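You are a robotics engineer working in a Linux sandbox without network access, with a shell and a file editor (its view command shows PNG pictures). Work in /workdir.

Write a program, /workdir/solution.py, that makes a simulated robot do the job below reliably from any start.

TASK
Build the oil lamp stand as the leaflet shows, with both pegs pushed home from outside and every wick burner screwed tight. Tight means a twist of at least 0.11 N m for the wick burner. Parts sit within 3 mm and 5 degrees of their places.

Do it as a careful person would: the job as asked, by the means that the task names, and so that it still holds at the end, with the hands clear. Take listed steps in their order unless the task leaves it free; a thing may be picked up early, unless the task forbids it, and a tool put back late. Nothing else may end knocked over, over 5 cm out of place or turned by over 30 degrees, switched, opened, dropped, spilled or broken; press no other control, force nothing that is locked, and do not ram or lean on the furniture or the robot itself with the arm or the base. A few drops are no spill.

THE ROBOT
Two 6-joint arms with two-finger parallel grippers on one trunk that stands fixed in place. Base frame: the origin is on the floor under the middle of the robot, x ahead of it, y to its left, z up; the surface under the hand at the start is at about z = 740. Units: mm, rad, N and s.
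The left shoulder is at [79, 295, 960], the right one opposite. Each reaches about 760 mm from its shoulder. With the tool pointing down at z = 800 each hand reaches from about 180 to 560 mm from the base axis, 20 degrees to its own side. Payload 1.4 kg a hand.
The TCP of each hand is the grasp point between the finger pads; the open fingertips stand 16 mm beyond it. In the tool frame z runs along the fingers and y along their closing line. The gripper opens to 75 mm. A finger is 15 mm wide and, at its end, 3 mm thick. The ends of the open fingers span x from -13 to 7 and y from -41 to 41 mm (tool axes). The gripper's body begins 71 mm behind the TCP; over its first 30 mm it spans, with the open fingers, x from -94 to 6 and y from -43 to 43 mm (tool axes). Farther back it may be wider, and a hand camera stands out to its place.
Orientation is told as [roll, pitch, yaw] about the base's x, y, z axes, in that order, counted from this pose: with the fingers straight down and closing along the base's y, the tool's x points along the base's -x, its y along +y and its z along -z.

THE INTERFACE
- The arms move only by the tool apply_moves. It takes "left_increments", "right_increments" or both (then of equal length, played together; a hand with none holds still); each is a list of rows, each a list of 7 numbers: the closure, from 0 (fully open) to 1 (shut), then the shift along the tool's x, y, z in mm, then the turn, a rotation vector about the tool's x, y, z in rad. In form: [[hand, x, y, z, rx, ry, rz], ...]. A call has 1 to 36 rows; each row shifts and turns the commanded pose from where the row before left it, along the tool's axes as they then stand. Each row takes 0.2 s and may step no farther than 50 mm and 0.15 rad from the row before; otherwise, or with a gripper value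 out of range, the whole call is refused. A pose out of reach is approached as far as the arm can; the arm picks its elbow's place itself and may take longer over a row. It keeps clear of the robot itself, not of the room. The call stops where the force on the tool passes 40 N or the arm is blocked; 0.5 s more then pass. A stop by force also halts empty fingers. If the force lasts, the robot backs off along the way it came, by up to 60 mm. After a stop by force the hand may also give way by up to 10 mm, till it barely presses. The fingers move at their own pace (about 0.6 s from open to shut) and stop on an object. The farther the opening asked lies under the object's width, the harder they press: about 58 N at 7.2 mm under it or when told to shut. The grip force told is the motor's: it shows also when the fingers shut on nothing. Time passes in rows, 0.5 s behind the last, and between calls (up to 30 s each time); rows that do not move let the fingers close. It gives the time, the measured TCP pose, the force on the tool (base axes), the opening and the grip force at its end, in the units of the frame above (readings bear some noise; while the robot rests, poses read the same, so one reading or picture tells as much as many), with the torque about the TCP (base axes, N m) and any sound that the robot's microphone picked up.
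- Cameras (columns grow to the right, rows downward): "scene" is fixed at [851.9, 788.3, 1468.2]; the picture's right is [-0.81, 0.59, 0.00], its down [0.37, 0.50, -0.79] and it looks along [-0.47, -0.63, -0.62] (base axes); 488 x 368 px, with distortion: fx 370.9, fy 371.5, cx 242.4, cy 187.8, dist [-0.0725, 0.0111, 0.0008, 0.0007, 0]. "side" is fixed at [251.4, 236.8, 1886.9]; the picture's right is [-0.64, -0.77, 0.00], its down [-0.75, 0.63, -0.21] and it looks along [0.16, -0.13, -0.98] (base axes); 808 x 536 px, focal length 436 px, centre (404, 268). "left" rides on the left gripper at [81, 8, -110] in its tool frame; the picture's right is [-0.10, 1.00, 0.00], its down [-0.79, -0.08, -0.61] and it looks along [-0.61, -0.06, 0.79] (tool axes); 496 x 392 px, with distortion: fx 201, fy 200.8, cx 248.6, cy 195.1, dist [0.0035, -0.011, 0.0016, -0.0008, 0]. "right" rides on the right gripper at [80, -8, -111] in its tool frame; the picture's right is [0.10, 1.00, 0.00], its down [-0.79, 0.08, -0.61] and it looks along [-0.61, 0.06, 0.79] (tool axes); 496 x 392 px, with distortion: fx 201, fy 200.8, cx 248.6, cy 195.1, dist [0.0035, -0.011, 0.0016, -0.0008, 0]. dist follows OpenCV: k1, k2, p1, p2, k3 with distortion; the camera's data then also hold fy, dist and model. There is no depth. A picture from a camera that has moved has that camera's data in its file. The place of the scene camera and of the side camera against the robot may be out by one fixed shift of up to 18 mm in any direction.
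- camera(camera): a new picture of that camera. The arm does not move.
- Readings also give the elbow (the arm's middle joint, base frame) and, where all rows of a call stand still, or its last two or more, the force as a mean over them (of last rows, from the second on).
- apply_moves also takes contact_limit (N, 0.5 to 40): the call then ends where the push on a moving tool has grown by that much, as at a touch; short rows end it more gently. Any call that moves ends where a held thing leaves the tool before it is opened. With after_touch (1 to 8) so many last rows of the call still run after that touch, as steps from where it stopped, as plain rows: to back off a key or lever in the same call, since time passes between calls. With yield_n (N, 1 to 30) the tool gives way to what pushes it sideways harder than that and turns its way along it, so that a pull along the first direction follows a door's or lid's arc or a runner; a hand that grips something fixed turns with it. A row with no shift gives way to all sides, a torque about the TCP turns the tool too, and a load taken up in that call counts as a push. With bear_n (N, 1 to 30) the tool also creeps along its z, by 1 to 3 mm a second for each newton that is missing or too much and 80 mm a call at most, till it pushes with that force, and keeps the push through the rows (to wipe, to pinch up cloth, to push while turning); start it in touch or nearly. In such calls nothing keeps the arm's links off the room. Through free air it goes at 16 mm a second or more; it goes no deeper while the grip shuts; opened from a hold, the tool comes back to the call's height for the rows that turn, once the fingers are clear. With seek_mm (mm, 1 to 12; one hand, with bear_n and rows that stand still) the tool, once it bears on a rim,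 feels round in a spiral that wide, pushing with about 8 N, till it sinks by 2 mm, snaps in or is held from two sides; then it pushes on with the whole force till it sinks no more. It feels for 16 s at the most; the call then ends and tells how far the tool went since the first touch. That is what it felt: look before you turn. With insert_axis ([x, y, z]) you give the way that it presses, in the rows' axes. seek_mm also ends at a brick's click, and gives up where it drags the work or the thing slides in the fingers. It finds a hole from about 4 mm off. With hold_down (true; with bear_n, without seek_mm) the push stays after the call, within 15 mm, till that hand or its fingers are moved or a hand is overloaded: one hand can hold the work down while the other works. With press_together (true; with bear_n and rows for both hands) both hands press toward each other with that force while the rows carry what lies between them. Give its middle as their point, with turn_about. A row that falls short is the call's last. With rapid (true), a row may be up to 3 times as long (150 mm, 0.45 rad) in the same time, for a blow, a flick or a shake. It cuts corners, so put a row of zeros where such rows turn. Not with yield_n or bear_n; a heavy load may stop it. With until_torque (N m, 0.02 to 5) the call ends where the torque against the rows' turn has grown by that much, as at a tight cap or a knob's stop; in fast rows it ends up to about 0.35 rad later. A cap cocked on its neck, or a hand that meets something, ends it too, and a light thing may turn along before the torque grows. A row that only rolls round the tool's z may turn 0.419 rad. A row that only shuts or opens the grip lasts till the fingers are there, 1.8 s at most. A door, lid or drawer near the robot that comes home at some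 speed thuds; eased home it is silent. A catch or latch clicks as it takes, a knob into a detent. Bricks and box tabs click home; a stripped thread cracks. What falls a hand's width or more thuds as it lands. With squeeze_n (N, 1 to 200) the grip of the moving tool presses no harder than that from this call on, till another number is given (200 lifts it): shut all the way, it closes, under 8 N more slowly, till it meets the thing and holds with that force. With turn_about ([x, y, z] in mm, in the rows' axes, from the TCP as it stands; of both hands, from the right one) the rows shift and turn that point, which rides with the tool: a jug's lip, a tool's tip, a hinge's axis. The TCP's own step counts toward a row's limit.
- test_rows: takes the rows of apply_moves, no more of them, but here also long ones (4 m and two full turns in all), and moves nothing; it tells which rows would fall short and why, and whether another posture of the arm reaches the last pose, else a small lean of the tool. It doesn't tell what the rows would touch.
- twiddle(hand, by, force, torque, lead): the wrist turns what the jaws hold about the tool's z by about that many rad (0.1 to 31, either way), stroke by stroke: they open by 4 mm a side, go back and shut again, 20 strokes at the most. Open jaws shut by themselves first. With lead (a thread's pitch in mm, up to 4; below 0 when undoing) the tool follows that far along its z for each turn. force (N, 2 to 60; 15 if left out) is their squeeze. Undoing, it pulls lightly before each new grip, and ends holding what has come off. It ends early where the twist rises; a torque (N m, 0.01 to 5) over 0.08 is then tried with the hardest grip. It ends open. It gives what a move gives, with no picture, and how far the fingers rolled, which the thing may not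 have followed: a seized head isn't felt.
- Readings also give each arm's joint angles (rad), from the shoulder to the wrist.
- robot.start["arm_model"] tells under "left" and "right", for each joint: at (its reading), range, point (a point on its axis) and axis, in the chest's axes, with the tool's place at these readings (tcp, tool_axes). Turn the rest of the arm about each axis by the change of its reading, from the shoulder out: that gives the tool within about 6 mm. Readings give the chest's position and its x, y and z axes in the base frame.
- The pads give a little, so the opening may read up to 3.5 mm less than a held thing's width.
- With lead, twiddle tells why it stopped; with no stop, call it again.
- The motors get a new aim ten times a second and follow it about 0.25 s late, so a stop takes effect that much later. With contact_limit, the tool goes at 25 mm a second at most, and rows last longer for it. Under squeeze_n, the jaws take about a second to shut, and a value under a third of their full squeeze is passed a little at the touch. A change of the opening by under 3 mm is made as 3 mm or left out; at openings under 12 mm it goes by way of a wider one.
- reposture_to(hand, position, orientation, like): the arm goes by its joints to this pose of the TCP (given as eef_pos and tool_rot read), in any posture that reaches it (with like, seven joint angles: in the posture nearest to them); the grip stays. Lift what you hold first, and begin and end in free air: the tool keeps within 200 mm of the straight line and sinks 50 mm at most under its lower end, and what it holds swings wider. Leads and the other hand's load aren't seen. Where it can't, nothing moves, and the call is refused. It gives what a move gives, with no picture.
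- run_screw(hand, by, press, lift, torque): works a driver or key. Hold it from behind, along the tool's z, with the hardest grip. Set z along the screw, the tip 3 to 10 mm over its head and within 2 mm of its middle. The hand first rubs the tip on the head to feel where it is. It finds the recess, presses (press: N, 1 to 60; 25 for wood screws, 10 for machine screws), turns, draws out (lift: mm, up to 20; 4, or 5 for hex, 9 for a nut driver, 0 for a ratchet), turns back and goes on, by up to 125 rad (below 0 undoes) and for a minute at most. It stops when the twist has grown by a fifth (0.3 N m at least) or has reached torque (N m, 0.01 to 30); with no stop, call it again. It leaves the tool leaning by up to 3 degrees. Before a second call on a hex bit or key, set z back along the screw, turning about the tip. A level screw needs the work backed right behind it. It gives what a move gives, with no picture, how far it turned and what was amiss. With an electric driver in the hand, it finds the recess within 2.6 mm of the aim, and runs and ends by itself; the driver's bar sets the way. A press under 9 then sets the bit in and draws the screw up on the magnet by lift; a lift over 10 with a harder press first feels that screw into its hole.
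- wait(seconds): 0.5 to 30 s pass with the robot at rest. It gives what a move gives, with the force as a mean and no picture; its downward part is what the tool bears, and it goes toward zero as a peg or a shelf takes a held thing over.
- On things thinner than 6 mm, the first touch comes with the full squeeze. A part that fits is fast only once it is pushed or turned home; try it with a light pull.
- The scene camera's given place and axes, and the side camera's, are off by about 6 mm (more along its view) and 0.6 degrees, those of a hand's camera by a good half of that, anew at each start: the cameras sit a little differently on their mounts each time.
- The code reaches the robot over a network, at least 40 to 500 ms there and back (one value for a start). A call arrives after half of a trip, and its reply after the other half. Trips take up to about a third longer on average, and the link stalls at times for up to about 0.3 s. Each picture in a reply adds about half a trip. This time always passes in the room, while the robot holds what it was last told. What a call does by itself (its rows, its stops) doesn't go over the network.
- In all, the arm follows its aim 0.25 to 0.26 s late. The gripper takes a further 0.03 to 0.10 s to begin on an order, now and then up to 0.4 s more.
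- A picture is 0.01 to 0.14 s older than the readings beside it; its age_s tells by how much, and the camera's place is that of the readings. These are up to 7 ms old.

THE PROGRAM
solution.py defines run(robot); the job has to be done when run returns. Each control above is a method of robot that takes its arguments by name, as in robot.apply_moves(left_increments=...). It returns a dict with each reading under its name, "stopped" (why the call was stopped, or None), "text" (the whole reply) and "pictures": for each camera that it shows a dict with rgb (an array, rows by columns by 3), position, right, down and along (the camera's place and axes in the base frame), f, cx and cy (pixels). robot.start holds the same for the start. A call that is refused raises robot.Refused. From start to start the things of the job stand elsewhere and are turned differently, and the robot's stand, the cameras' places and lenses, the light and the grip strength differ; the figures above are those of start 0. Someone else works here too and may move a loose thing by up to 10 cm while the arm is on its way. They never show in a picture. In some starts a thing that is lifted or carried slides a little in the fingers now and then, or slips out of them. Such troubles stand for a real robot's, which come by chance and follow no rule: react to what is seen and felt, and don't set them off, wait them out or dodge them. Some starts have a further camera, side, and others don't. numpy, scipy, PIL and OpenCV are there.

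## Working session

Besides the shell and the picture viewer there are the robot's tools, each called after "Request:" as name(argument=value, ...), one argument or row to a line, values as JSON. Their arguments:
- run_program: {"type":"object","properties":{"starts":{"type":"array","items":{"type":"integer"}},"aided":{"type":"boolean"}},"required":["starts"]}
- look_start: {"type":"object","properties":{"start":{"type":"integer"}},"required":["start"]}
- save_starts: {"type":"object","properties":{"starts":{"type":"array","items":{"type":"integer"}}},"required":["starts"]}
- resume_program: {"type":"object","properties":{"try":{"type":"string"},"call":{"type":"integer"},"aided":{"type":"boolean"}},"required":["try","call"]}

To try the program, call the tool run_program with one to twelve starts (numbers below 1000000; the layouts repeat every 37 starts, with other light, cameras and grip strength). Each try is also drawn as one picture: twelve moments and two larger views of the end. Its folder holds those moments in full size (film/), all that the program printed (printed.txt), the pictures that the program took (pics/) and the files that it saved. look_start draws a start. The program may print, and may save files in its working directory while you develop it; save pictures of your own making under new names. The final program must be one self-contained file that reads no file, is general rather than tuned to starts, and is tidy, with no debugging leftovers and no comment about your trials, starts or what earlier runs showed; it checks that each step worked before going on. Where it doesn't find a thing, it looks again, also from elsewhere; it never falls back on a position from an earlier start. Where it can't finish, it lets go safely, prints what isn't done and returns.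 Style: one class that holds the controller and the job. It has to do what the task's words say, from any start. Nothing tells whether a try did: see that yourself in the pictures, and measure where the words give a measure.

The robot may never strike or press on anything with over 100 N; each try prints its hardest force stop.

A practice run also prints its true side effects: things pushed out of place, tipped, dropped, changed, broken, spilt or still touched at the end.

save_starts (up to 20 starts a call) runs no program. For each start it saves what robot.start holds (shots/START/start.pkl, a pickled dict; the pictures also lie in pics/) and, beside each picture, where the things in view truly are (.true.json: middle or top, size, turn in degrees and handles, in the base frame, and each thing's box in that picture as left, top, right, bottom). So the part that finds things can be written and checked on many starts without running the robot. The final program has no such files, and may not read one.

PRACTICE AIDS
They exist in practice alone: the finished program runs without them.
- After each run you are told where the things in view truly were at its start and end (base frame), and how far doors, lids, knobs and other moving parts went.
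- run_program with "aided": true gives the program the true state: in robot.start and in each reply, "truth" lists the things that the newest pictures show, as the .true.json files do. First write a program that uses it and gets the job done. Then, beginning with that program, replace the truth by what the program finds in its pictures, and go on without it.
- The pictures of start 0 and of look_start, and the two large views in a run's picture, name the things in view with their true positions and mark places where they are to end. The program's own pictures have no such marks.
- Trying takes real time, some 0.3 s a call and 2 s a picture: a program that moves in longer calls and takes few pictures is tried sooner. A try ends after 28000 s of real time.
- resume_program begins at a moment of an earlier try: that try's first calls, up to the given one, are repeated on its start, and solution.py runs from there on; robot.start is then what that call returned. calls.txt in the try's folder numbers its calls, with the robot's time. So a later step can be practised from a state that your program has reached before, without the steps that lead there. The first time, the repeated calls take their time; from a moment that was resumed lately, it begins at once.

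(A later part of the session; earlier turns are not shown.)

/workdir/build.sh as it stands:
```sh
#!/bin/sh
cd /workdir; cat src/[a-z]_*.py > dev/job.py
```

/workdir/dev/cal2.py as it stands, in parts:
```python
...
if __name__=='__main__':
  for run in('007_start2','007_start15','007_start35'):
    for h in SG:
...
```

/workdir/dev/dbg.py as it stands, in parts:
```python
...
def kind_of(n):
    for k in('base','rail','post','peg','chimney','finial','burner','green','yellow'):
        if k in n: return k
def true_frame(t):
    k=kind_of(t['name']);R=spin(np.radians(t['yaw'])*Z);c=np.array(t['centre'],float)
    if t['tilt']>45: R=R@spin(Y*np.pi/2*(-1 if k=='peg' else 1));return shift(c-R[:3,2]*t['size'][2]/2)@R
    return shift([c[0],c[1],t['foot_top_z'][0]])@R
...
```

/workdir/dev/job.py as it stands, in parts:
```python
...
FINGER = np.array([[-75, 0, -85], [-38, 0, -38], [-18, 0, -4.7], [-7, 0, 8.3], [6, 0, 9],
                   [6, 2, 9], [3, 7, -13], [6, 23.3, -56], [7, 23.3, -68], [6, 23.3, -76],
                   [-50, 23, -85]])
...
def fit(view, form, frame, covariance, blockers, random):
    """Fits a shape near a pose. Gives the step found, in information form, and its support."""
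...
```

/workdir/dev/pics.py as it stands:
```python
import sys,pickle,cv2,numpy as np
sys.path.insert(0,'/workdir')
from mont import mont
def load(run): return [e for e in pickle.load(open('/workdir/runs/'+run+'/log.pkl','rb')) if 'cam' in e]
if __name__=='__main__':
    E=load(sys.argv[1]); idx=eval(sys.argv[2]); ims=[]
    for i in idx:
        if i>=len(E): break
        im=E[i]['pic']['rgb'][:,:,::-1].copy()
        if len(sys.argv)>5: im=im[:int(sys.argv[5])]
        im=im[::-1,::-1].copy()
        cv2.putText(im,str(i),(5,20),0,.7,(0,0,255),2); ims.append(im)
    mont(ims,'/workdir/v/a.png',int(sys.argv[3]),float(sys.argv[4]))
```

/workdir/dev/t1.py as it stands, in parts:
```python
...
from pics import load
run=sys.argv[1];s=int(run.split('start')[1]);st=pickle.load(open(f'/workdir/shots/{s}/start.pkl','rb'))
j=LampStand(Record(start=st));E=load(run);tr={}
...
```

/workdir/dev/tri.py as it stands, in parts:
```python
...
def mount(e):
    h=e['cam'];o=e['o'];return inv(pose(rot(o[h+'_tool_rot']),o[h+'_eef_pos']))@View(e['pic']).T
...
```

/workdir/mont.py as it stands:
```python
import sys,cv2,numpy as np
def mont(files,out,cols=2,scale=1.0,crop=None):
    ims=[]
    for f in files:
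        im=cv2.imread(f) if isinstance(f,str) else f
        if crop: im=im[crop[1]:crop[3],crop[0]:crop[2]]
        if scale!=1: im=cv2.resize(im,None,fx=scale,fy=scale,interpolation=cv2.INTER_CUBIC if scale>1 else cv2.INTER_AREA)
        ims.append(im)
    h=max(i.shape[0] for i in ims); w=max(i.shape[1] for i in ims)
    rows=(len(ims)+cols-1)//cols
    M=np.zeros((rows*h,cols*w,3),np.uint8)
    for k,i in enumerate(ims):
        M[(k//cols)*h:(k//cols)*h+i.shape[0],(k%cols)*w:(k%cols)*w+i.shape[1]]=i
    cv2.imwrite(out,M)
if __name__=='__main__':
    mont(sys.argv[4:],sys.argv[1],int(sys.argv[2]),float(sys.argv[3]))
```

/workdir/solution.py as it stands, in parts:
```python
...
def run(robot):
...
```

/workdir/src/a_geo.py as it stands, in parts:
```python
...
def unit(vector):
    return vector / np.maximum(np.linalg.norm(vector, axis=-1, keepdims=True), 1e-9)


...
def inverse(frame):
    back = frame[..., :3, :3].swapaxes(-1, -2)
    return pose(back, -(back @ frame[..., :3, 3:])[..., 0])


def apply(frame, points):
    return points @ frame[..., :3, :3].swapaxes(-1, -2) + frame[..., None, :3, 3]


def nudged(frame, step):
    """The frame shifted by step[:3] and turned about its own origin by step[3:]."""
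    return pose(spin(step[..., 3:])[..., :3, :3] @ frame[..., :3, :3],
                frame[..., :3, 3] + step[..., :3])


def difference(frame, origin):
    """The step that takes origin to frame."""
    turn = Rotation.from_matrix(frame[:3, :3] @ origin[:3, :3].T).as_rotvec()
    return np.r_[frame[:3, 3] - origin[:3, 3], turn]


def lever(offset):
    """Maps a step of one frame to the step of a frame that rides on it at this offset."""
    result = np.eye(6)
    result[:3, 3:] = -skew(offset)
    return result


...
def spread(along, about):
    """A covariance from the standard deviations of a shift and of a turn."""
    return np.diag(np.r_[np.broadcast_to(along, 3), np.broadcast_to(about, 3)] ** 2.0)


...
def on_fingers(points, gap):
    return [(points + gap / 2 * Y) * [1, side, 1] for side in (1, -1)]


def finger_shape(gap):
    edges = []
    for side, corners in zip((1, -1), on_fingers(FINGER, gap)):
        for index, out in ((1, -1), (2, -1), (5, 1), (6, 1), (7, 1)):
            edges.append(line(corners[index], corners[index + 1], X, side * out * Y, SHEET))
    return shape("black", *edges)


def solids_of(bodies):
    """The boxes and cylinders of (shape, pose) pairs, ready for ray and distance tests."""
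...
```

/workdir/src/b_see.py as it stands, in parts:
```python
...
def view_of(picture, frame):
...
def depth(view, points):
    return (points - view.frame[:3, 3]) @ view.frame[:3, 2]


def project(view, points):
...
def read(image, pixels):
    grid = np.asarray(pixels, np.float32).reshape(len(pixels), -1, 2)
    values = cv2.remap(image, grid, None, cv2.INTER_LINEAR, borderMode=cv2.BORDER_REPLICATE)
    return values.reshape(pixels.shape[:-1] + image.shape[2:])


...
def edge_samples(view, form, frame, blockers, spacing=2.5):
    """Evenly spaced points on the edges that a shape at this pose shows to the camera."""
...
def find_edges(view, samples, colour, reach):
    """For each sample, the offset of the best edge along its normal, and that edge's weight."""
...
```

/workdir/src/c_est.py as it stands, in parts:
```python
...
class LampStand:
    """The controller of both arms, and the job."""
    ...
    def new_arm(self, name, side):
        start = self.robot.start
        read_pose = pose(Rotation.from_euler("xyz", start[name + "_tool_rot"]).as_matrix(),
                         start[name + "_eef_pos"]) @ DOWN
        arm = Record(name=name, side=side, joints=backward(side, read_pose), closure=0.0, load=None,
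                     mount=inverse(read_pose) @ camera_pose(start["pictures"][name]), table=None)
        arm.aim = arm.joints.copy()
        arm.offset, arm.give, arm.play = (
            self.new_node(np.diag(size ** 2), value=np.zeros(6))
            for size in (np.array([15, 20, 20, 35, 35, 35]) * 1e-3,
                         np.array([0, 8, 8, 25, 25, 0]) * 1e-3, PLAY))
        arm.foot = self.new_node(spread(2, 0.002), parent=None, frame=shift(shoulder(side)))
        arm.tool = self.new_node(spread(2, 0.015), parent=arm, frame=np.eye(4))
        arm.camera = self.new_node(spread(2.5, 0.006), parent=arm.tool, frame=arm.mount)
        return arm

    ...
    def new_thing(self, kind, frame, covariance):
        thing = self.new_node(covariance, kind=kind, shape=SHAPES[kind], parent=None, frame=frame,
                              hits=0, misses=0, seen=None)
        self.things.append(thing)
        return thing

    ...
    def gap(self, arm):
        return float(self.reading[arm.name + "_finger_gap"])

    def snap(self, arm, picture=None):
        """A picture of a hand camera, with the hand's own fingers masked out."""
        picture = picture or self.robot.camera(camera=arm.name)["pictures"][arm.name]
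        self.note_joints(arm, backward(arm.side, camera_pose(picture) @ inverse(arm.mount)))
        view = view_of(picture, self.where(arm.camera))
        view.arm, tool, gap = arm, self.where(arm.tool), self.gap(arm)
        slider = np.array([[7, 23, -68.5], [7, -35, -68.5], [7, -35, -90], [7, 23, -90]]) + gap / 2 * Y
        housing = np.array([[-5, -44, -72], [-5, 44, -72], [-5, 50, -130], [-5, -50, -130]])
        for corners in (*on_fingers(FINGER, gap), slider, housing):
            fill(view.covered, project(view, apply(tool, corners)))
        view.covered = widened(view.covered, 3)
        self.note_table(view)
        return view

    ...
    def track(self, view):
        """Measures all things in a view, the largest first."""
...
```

View /workdir/v/a.png

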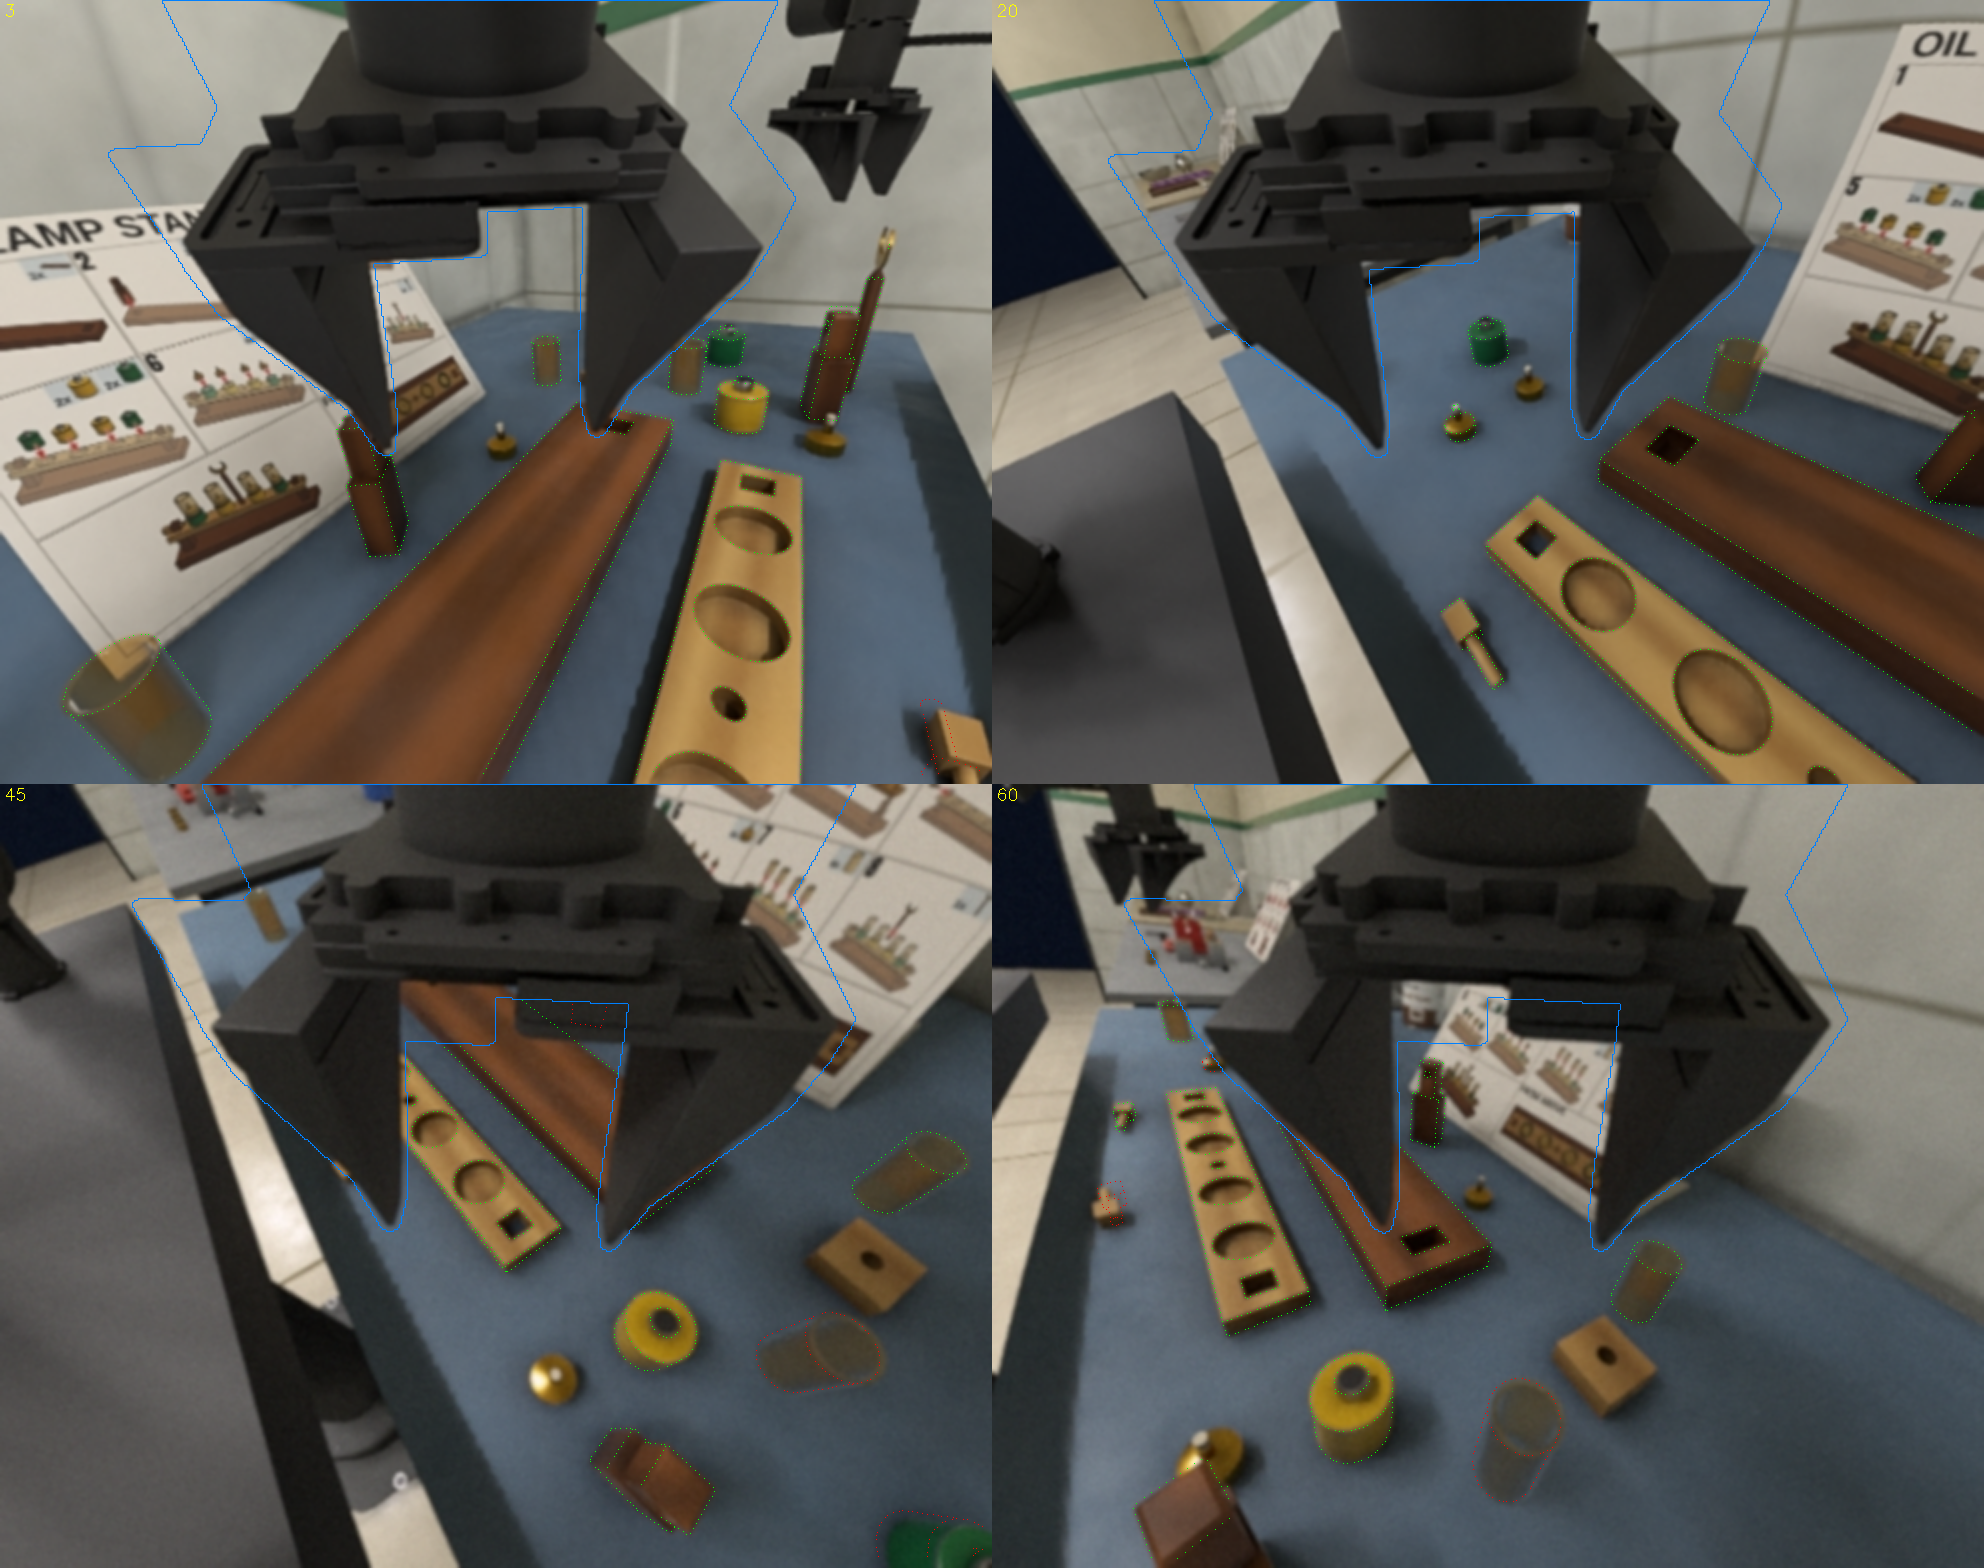

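```bash
cd /workdir; python dev/t1.py 007_start15 | tail -12;python dev/t1.py 007_start35 | tail -12
```

```text
time 0.12250280685913868 finger [0.87 0.4  0.96]
base 78 good 1.00 sup [0.91 0.98] col [0.91 0.99] surp [0.67 4.31] err 0.24 [[-1.4, 0.6, 0.1]]
rail 76 good 1.00 sup [0.88 0.97] col [0.9  0.97] surp [1.52 7.23] err 0.23 [[-1.3, -0.2, 0.2]]
post 126 good 0.98 sup [0.7 0.8] col [0.89 0.95] surp [0.12 0.64] err 0.40 [[-1.1, 0.8, -0.1], [-0.8, 1.3, -0.1]]
peg 78 good 0.53 sup [0.26 0.52] col [0.43 0.64] surp [0.07 0.75] err 0.49 [[-1.3, 0.7, 0.0], [2.0, -8.7, 0.0]]
green 93 good 0.88 sup [0.49 0.64] col [0.69 0.76] surp [0.11 0.75] err 0.53 [[-1.5, 1.2, -0.1], [-0.5, 1.3, -0.2]]
yellow 52 good 0.98 sup [0.76 0.83] col [0.7  0.79] surp [0.19 1.16] err 0.40 [[-3.5, 1.5, 0.0], [-0.1, -0.1, 0.3]]
burner 23 good 0.96 sup [0.57 0.69] col [0.72 0.75] surp [0.09 0.26] err 0.42 [[-2.1, -0.1, -0.0]]
chimney 129 good 0.92 sup [0.54 0.72] col [0.63 0.96] surp [0.05 0.47] err 0.47 [[-2.3, 0.2, 0.0], [-2.5, 0.9, 0.0], [1.0, 1.3, -0.0], [-0.6, 2.4, -0.0]]
finial 22 good 0.95 sup [0.9  0.95] col [0.76 0.95] surp [0.16 0.6 ] err 0.22 [[-0.1, 0.2, 0.0]]
[-1.4   2.28 -3.31 -1.94 -1.5  -0.91] [ -7.35  -2.14   3.97  39.85  16.39 -50.31] [  0.    -5.69  -5.35 -39.97  -5.33   0.  ] [ 0.91 -0.19  2.03 -2.99  5.04  7.46] [ 7.81 -6.11 -3.97]
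[-0.19  0.82 -4.61  1.9  -2.73 -2.17] [ 17.26  -8.72  11.14 -23.79  58.07  -8.14] [  0.   -11.69   2.69 -23.88 -14.44   0.  ] [ 1.63 -0.03  2.14  2.37  8.45 -2.54] [-3.98  3.37 -1.14]
time 0.12084931288010035 finger [0.77 0.46 0.49]
base 78 good 0.97 sup [0.88 0.98] col [0.44 0.86] surp [0.85 3.48] err 0.21 [[2.7, 0.3, 0.0]]
rail 76 good 0.87 sup [0.89 0.98] col [0.12 0.56] surp [0.86 4.39] err 0.22 [[2.9, -0.6, 0.2]]
post 78 good 0.78 sup [0.74 0.88] col [0.26 0.67] surp [0.19 1.16] err 0.36 [[1.7, 0.3, -0.1], [2.8, 0.4, -0.1]]
peg 65 good 0.40 sup [0.28 0.6 ] col [0.2  0.55] surp [0.12 1.13] err 0.47 [[2.2, -0.3, -0.0], [9.9, -7.9, 0.0]]
green 89 good 0.99 sup [0.66 0.78] col [0.67 0.74] surp [0.07 0.38] err 0.47 [[2.0, 0.2, -0.2], [2.4, 0.7, -0.1]]
yellow 105 good 0.99 sup [0.77 0.85] col [0.64 0.74] surp [0.1  0.53] err 0.38 [[3.1, 0.8, 0.1], [3.2, -0.3, 0.2]]
burner 31 good 0.97 sup [0.78 0.84] col [0.42 0.73] surp [0.07 0.34] err 0.35 [[2.1, 0.1, -0.0]]
chimney 119 good 0.53 sup [0.55 0.76] col [0.   0.49] surp [0.1 1.1] err 0.45 [[2.0, 0.7, 0.0], [1.9, 0.1, 0.1], [2.9, 0.2, -0.0], [1.8, 1.3, -0.0]]
finial 25 good 0.96 sup [0.9  0.93] col [0.69 0.76] surp [0.2  1.02] err 0.17 [[3.0, -0.1, 0.0]]
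[-3.14  1.32 -7.49 -1.   -6.92  1.26] [ -6.24 -11.68   8.28 -22.66 -14.5  -54.82] [  0.   -13.13   1.76 -46.16 -23.95   0.  ] [ 1.1   0.19  1.43  0.43 -1.88  9.19] [-2.37 -2.09 -1.78]
[-5.68 -2.93 -0.48 -1.12 -3.55  1.07] [  4.57 -17.35  11.35 -63.43  23.38  14.67] [  0.   -15.32   5.15 -33.29 -16.51   0.  ] [ 1.9   0.3   3.16 -1.39  4.9   3.31] [-9.55  1.22  0.61]
```

```bash
cd /workdir; python - <<'E'
import re
s=open('src/c_est.py').read()
s=s.replace("for corners in (*on_fingers(FINGER, gap), slider, housing):","for corners in (*on_fingers(FINGER, gap), slider * [1, arm.side, 1], housing):")
open('src/c_est.py','w').write(s)
E
./build.sh; cat > dev/t2.py <<'E'
from dbg import *
from pics import load
V=[]
def add(j,arm,pic,key,gap):
    v=view_of(pic,arm.mount.copy());v.key=key;v.gap=gap;v.mount=arm.mount;v.table=np.array([-.15,.09],np.float32);V.append(v)
for s in range(37):
    st=pickle.load(open(f'/workdir/shots/{s}/start.pkl','rb'));j=LampStand(Record(start=st))
    for a in j.arms: add(j,a,st['pictures'][a.name],(s,a.name),75.)
    if s in(2,15,35):
        for i,e in enumerate(load(f'007_start{s}')):
            g=e['o'][e['cam']+'_finger_gap']
            if g<70 or i%39 in(3,10): add(j,j.arms[e['cam']=='right'],e['pic'],(s,e['cam']),g)
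print(len(V),sorted({round(v.gap) for v in V}))
keys=sorted({v.key for v in V});M={k:np.zeros(6) for k in keys}
F0=np.array([[-30,0,-24.7],[-18,0,-4.7],[-7,0,8.3],[6,2,9],[3,7,-13],[4.5,15,-35],[6,23.3,-56],[7,23.3,-68]],float);F=F0.copy()
segs=[(0,1,-1),(1,2,-1),(3,4,1),(4,5,1),(5,6,1),(6,7,1)];n=F.size+6*len(keys)
for it,reach in enumerate((6,4,3,2,2,2)):
    H=np.zeros((n,n));g=np.zeros(n);res={}
    for v in V:
        v.frame=nudged(v.mount,M[v.key]);k=F.size+6*keys.index(v.key)
        for sd in(1,-1):
            for a,b,o in segs:
                t=np.linspace(.15,.85,8)[:,None];m=np.array([1,sd,1]);P=(F[a]*(1-t)+F[b]*t+v.gap/2*Y)*m
                u=project(v,P);nn=unit(u[-1]-u[0])@[[0,1],[-1,0]];nn*=np.sign((project(v,P+sd*o*Y)-u)[0]@nn)
                if o<0 and v.gap<20: continue
                d,w=find_edges(v,Record(normals=np.tile(nn,(8,1)),pixels=u,sort=np.zeros(8),count=8),'black',reach)
                G=np.stack([(project(v,P+.1*e)-u)@nn*10 for e in(X,Y,Z)],1);J=np.zeros((8,12));J[:,:3]=G*m*(1-t);J[:,3:6]=G*m*t;J[:,6:9]=-G;J[:,9:]=-np.cross(P-v.frame[:3,3],G)
                w=w/(1+(d/(reach/3))**2)**2*2;ix=np.r_[3*a:3*a+3,3*b:3*b+3,k:k+6];H[np.ix_(ix,ix)]+=J.T@(J*w[:,None]);g[ix]+=J.T@(w*d);res.setdefault((a,round(v.gap/30)),[]).append(d[w>.1])
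    pr=np.r_[np.full(F.size,1/3**2),np.tile(1/np.array([2.5]*3+[.006]*3)**2,len(keys))];x0=np.r_[(F-F0).ravel(),np.concatenate([M[k] for k in keys])]
    x=np.linalg.solve(H+np.diag(pr),g-pr*x0);F+=x[:F.size].reshape(-1,3)
    for i,k in enumerate(keys): M[k]=M[k]+x[F.size+6*i:][:6]
print(F.round(1).tolist());print({k:(round(np.median(np.concatenate(r)),2).item(),round(np.std(np.concatenate(r)),2).item()) for k,r in res.items()})
A=np.array(list(M.values()))*[1,1,1,1e3,1e3,1e3];print(A.mean(0),A.std(0));print([(k,(M[k][:3]).round(1).tolist()) for k in keys if k[0] in(2,15,35)])
ims=[]
for v in [V[0],V[1]]+[v for v in V if v.gap<70][:2]:
    im=cv2.resize((255*(v.image[:,:,::-1]/255)**.5).astype(np.uint8),None,fx=4,fy=4,interpolation=cv2.INTER_CUBIC)
    for P in on_fingers(F,v.gap):
        for u in project(v,P): cv2.circle(im,tuple(((u+.5)*4-.5).round().astype(int)),2,(0,0,255),-1)
    ims.append(im[620:1250,380:1620])
mont(ims,'/workdir/v/a.png',2,.75)
E
python dev/t2.py
```

```text
98 [0, 38, 75]
[[-34.7, 1.0, -20.4], [-18.4, -0.1, -2.1], [-7.6, -0.4, 8.9], [6.4, 2.4, 9.1], [6.0, 7.0, -14.6], [5.3, 17.3, -37.5], [7.9, 22.4, -57.0], [9.3, 21.1, -67.6]]
{(0, 2): (0.01, 0.25), (1, 2): (0.0, 0.18), (3, 2): (0.02, 0.31), (4, 2): (0.01, 0.33), (5, 2): (0.01, 0.41), (6, 2): (0.08, 0.48), (3, 0): (-0.43, 0.59), (4, 0): (-0.8, 0.4), (5, 0): (-0.19, 0.61), (6, 0): (0.16, 0.45), (0, 1): (-0.11, 0.32), (1, 1): (-0.05, 0.28), (3, 1): (0.41, 0.24), (4, 1): (0.23, 0.35), (5, 1): (0.59, 0.37), (6, 1): (0.19, 0.51)}
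[-0.02  0.26 -0.03 -0.83 -0.03 -0.61] [1.61 0.9  4.42 4.96 3.27 2.09]
[((2, 'left'), [0.6, -0.2, -4.1]), ((2, 'right'), [-3.0, 1.2, 0.6]), ((15, 'left'), [-0.8, 0.4, -0.6]), ((15, 'right'), [0.3, -0.3, -2.7]), ((35, 'left'), [-0.5, -1.8, -2.6]), ((35, 'right'), [-0.4, -0.5, 3.9])]
```

View /workdir/v/a.png

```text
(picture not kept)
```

```bash
cd /workdir; python - <<'E'
s=open('dev/t2.py').read()
s=s.replace("F0=np.array([[-30,0,-24.7],[-18,0,-4.7],[-7,0,8.3],[6,2,9],[3,7,-13],[4.5,15,-35],[6,23.3,-56],[7,23.3,-68]],float)","""rg=np.random.default_rng(0)
for v in V:
    if v.gap>70:
        f=fit(v,finger_shape(75),np.eye(4),lever(-v.mount[:3,3])@spread(3,.008)@lever(-v.mount[:3,3]).T,solids_of([]),rg);M[v.key]=difference(inverse(nudged(np.eye(4),f.step))@v.mount,v.mount)
F0=np.array([[-30,0,-24.7],[-18,0,-4.7],[-7,0,8.3],[6,2,9],[3,7,-13],[4.5,15,-35],[6,23.3,-56],[7,23.3,-68],[6,0,9.],[6,2,9]],float)""")
s=s.replace("(6,7,1)]","(6,7,1),(8,9,0)]").replace("project(v,P+sd*o*Y)","project(v,P+sd*o*Y+(o==0)*Z)").replace("(6,4,3,2,2,2)","(3,3,2,2,2,2)").replace("**2)**2*2;","**2)**2*(2 if o else .5);")
s=s.replace("[2.5]*3","[3]*3")
open('dev/t2.py','w').write(s)
E
python dev/t2.py
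cat > dev/t3.py <<'E'
from dbg import *
from pics import load
ims=[]
for run in('007_start2','007_start15','007_start35'):
  s=int(run.split('start')[1]);st=pickle.load(open(f'/workdir/shots/{s}/start.pkl','rb'))
  j=LampStand(Record(start=st));E=load(run);tr={}
  for e in E:
    for t in e['truth']: tr[(t['name'],tuple(np.round(np.array(t['centre'])/15)))]=t
  for t in tr.values():
    T=true_frame(t);th=j.new_thing(kind_of(t['name']),T,spread([.3,.3,.1],[.001,.001,.006]));th.true=T;th.best=[]
  for i,e in enumerate(E):
    arm=j.arms[e['cam']=='right'];j.reading=e['o'];v=j.snap(arm,e['pic']);j.track(v)
    for t in j.things:
        if t.kind=='peg' and t.seen and t.seen.share>.9: t.best.append((depth(v,t.true[:3,3]),v))
  for t in j.things:
    if t.kind=='peg':
      for d,v in sorted(t.best,key=lambda x:x[0])[:4:2]:
        c=project(v,apply(t.true,np.array([[0,0,26.]])))[0];k=d/22;A=np.array([[k,0,190-c[0]*k],[0,k,190-c[1]*k]]);im=cv2.warpAffine(v.image[:,:,::-1].astype(np.uint8),A,(380,380),flags=cv2.INTER_CUBIC)
        for u in edge_samples(v,t.shape,t.true,solids_of([]),1).pixels: cv2.circle(im,tuple((A@np.r_[u,1]).round().astype(int)),1,(0,0,255),-1)
        ims.append(im)
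mont(ims,'/workdir/v/b.png',4,1)
E
python dev/t3.py
```

```text
98 [0, 38, 75]
[[-34.9, 1.0, -20.6], [-19.2, -0.0, -2.2], [-7.9, -0.4, 9.2], [6.0, 2.1, 9.0], [6.0, 6.4, -15.2], [5.8, 15.6, -36.3], [7.0, 22.9, -57.7], [7.3, 22.6, -68.1], [6.1, 0.3, 10.3], [5.8, 2.2, 9.9]]
{(0, 2): (0.03, 0.28), (1, 2): (0.02, 0.25), (3, 2): (0.05, 0.39), (4, 2): (-0.0, 0.36), (5, 2): (0.02, 0.33), (6, 2): (-0.0, 0.39), (8, 2): (0.04, 0.25), (3, 0): (-0.19, 0.25), (4, 0): (-0.19, 0.34), (5, 0): (0.0, 0.49), (6, 0): (-0.03, 0.49), (8, 0): (0.05, 0.2), (0, 1): (-0.06, 0.44), (1, 1): (-0.03, 0.39), (3, 1): (0.56, 0.36), (4, 1): (0.32, 0.29), (5, 1): (0.47, 0.39), (6, 1): (0.66, 0.7), (8, 1): (0.12, 0.17)}
[ 0.02  0.19 -0.06 -0.86 -0.02 -0.  ] [1.17 0.75 3.   4.65 3.02 1.39]
[((2, 'left'), [0.5, -0.2, -4.4]), ((2, 'right'), [1.0, 0.1, -4.4]), ((15, 'left'), [0.4, 0.6, -2.4]), ((15, 'right'), [0.4, -0.0, -2.6]), ((35, 'left'), [-1.1, -0.2, -2.2]), ((35, 'right'), [-0.0, -0.1, 2.6])]
```

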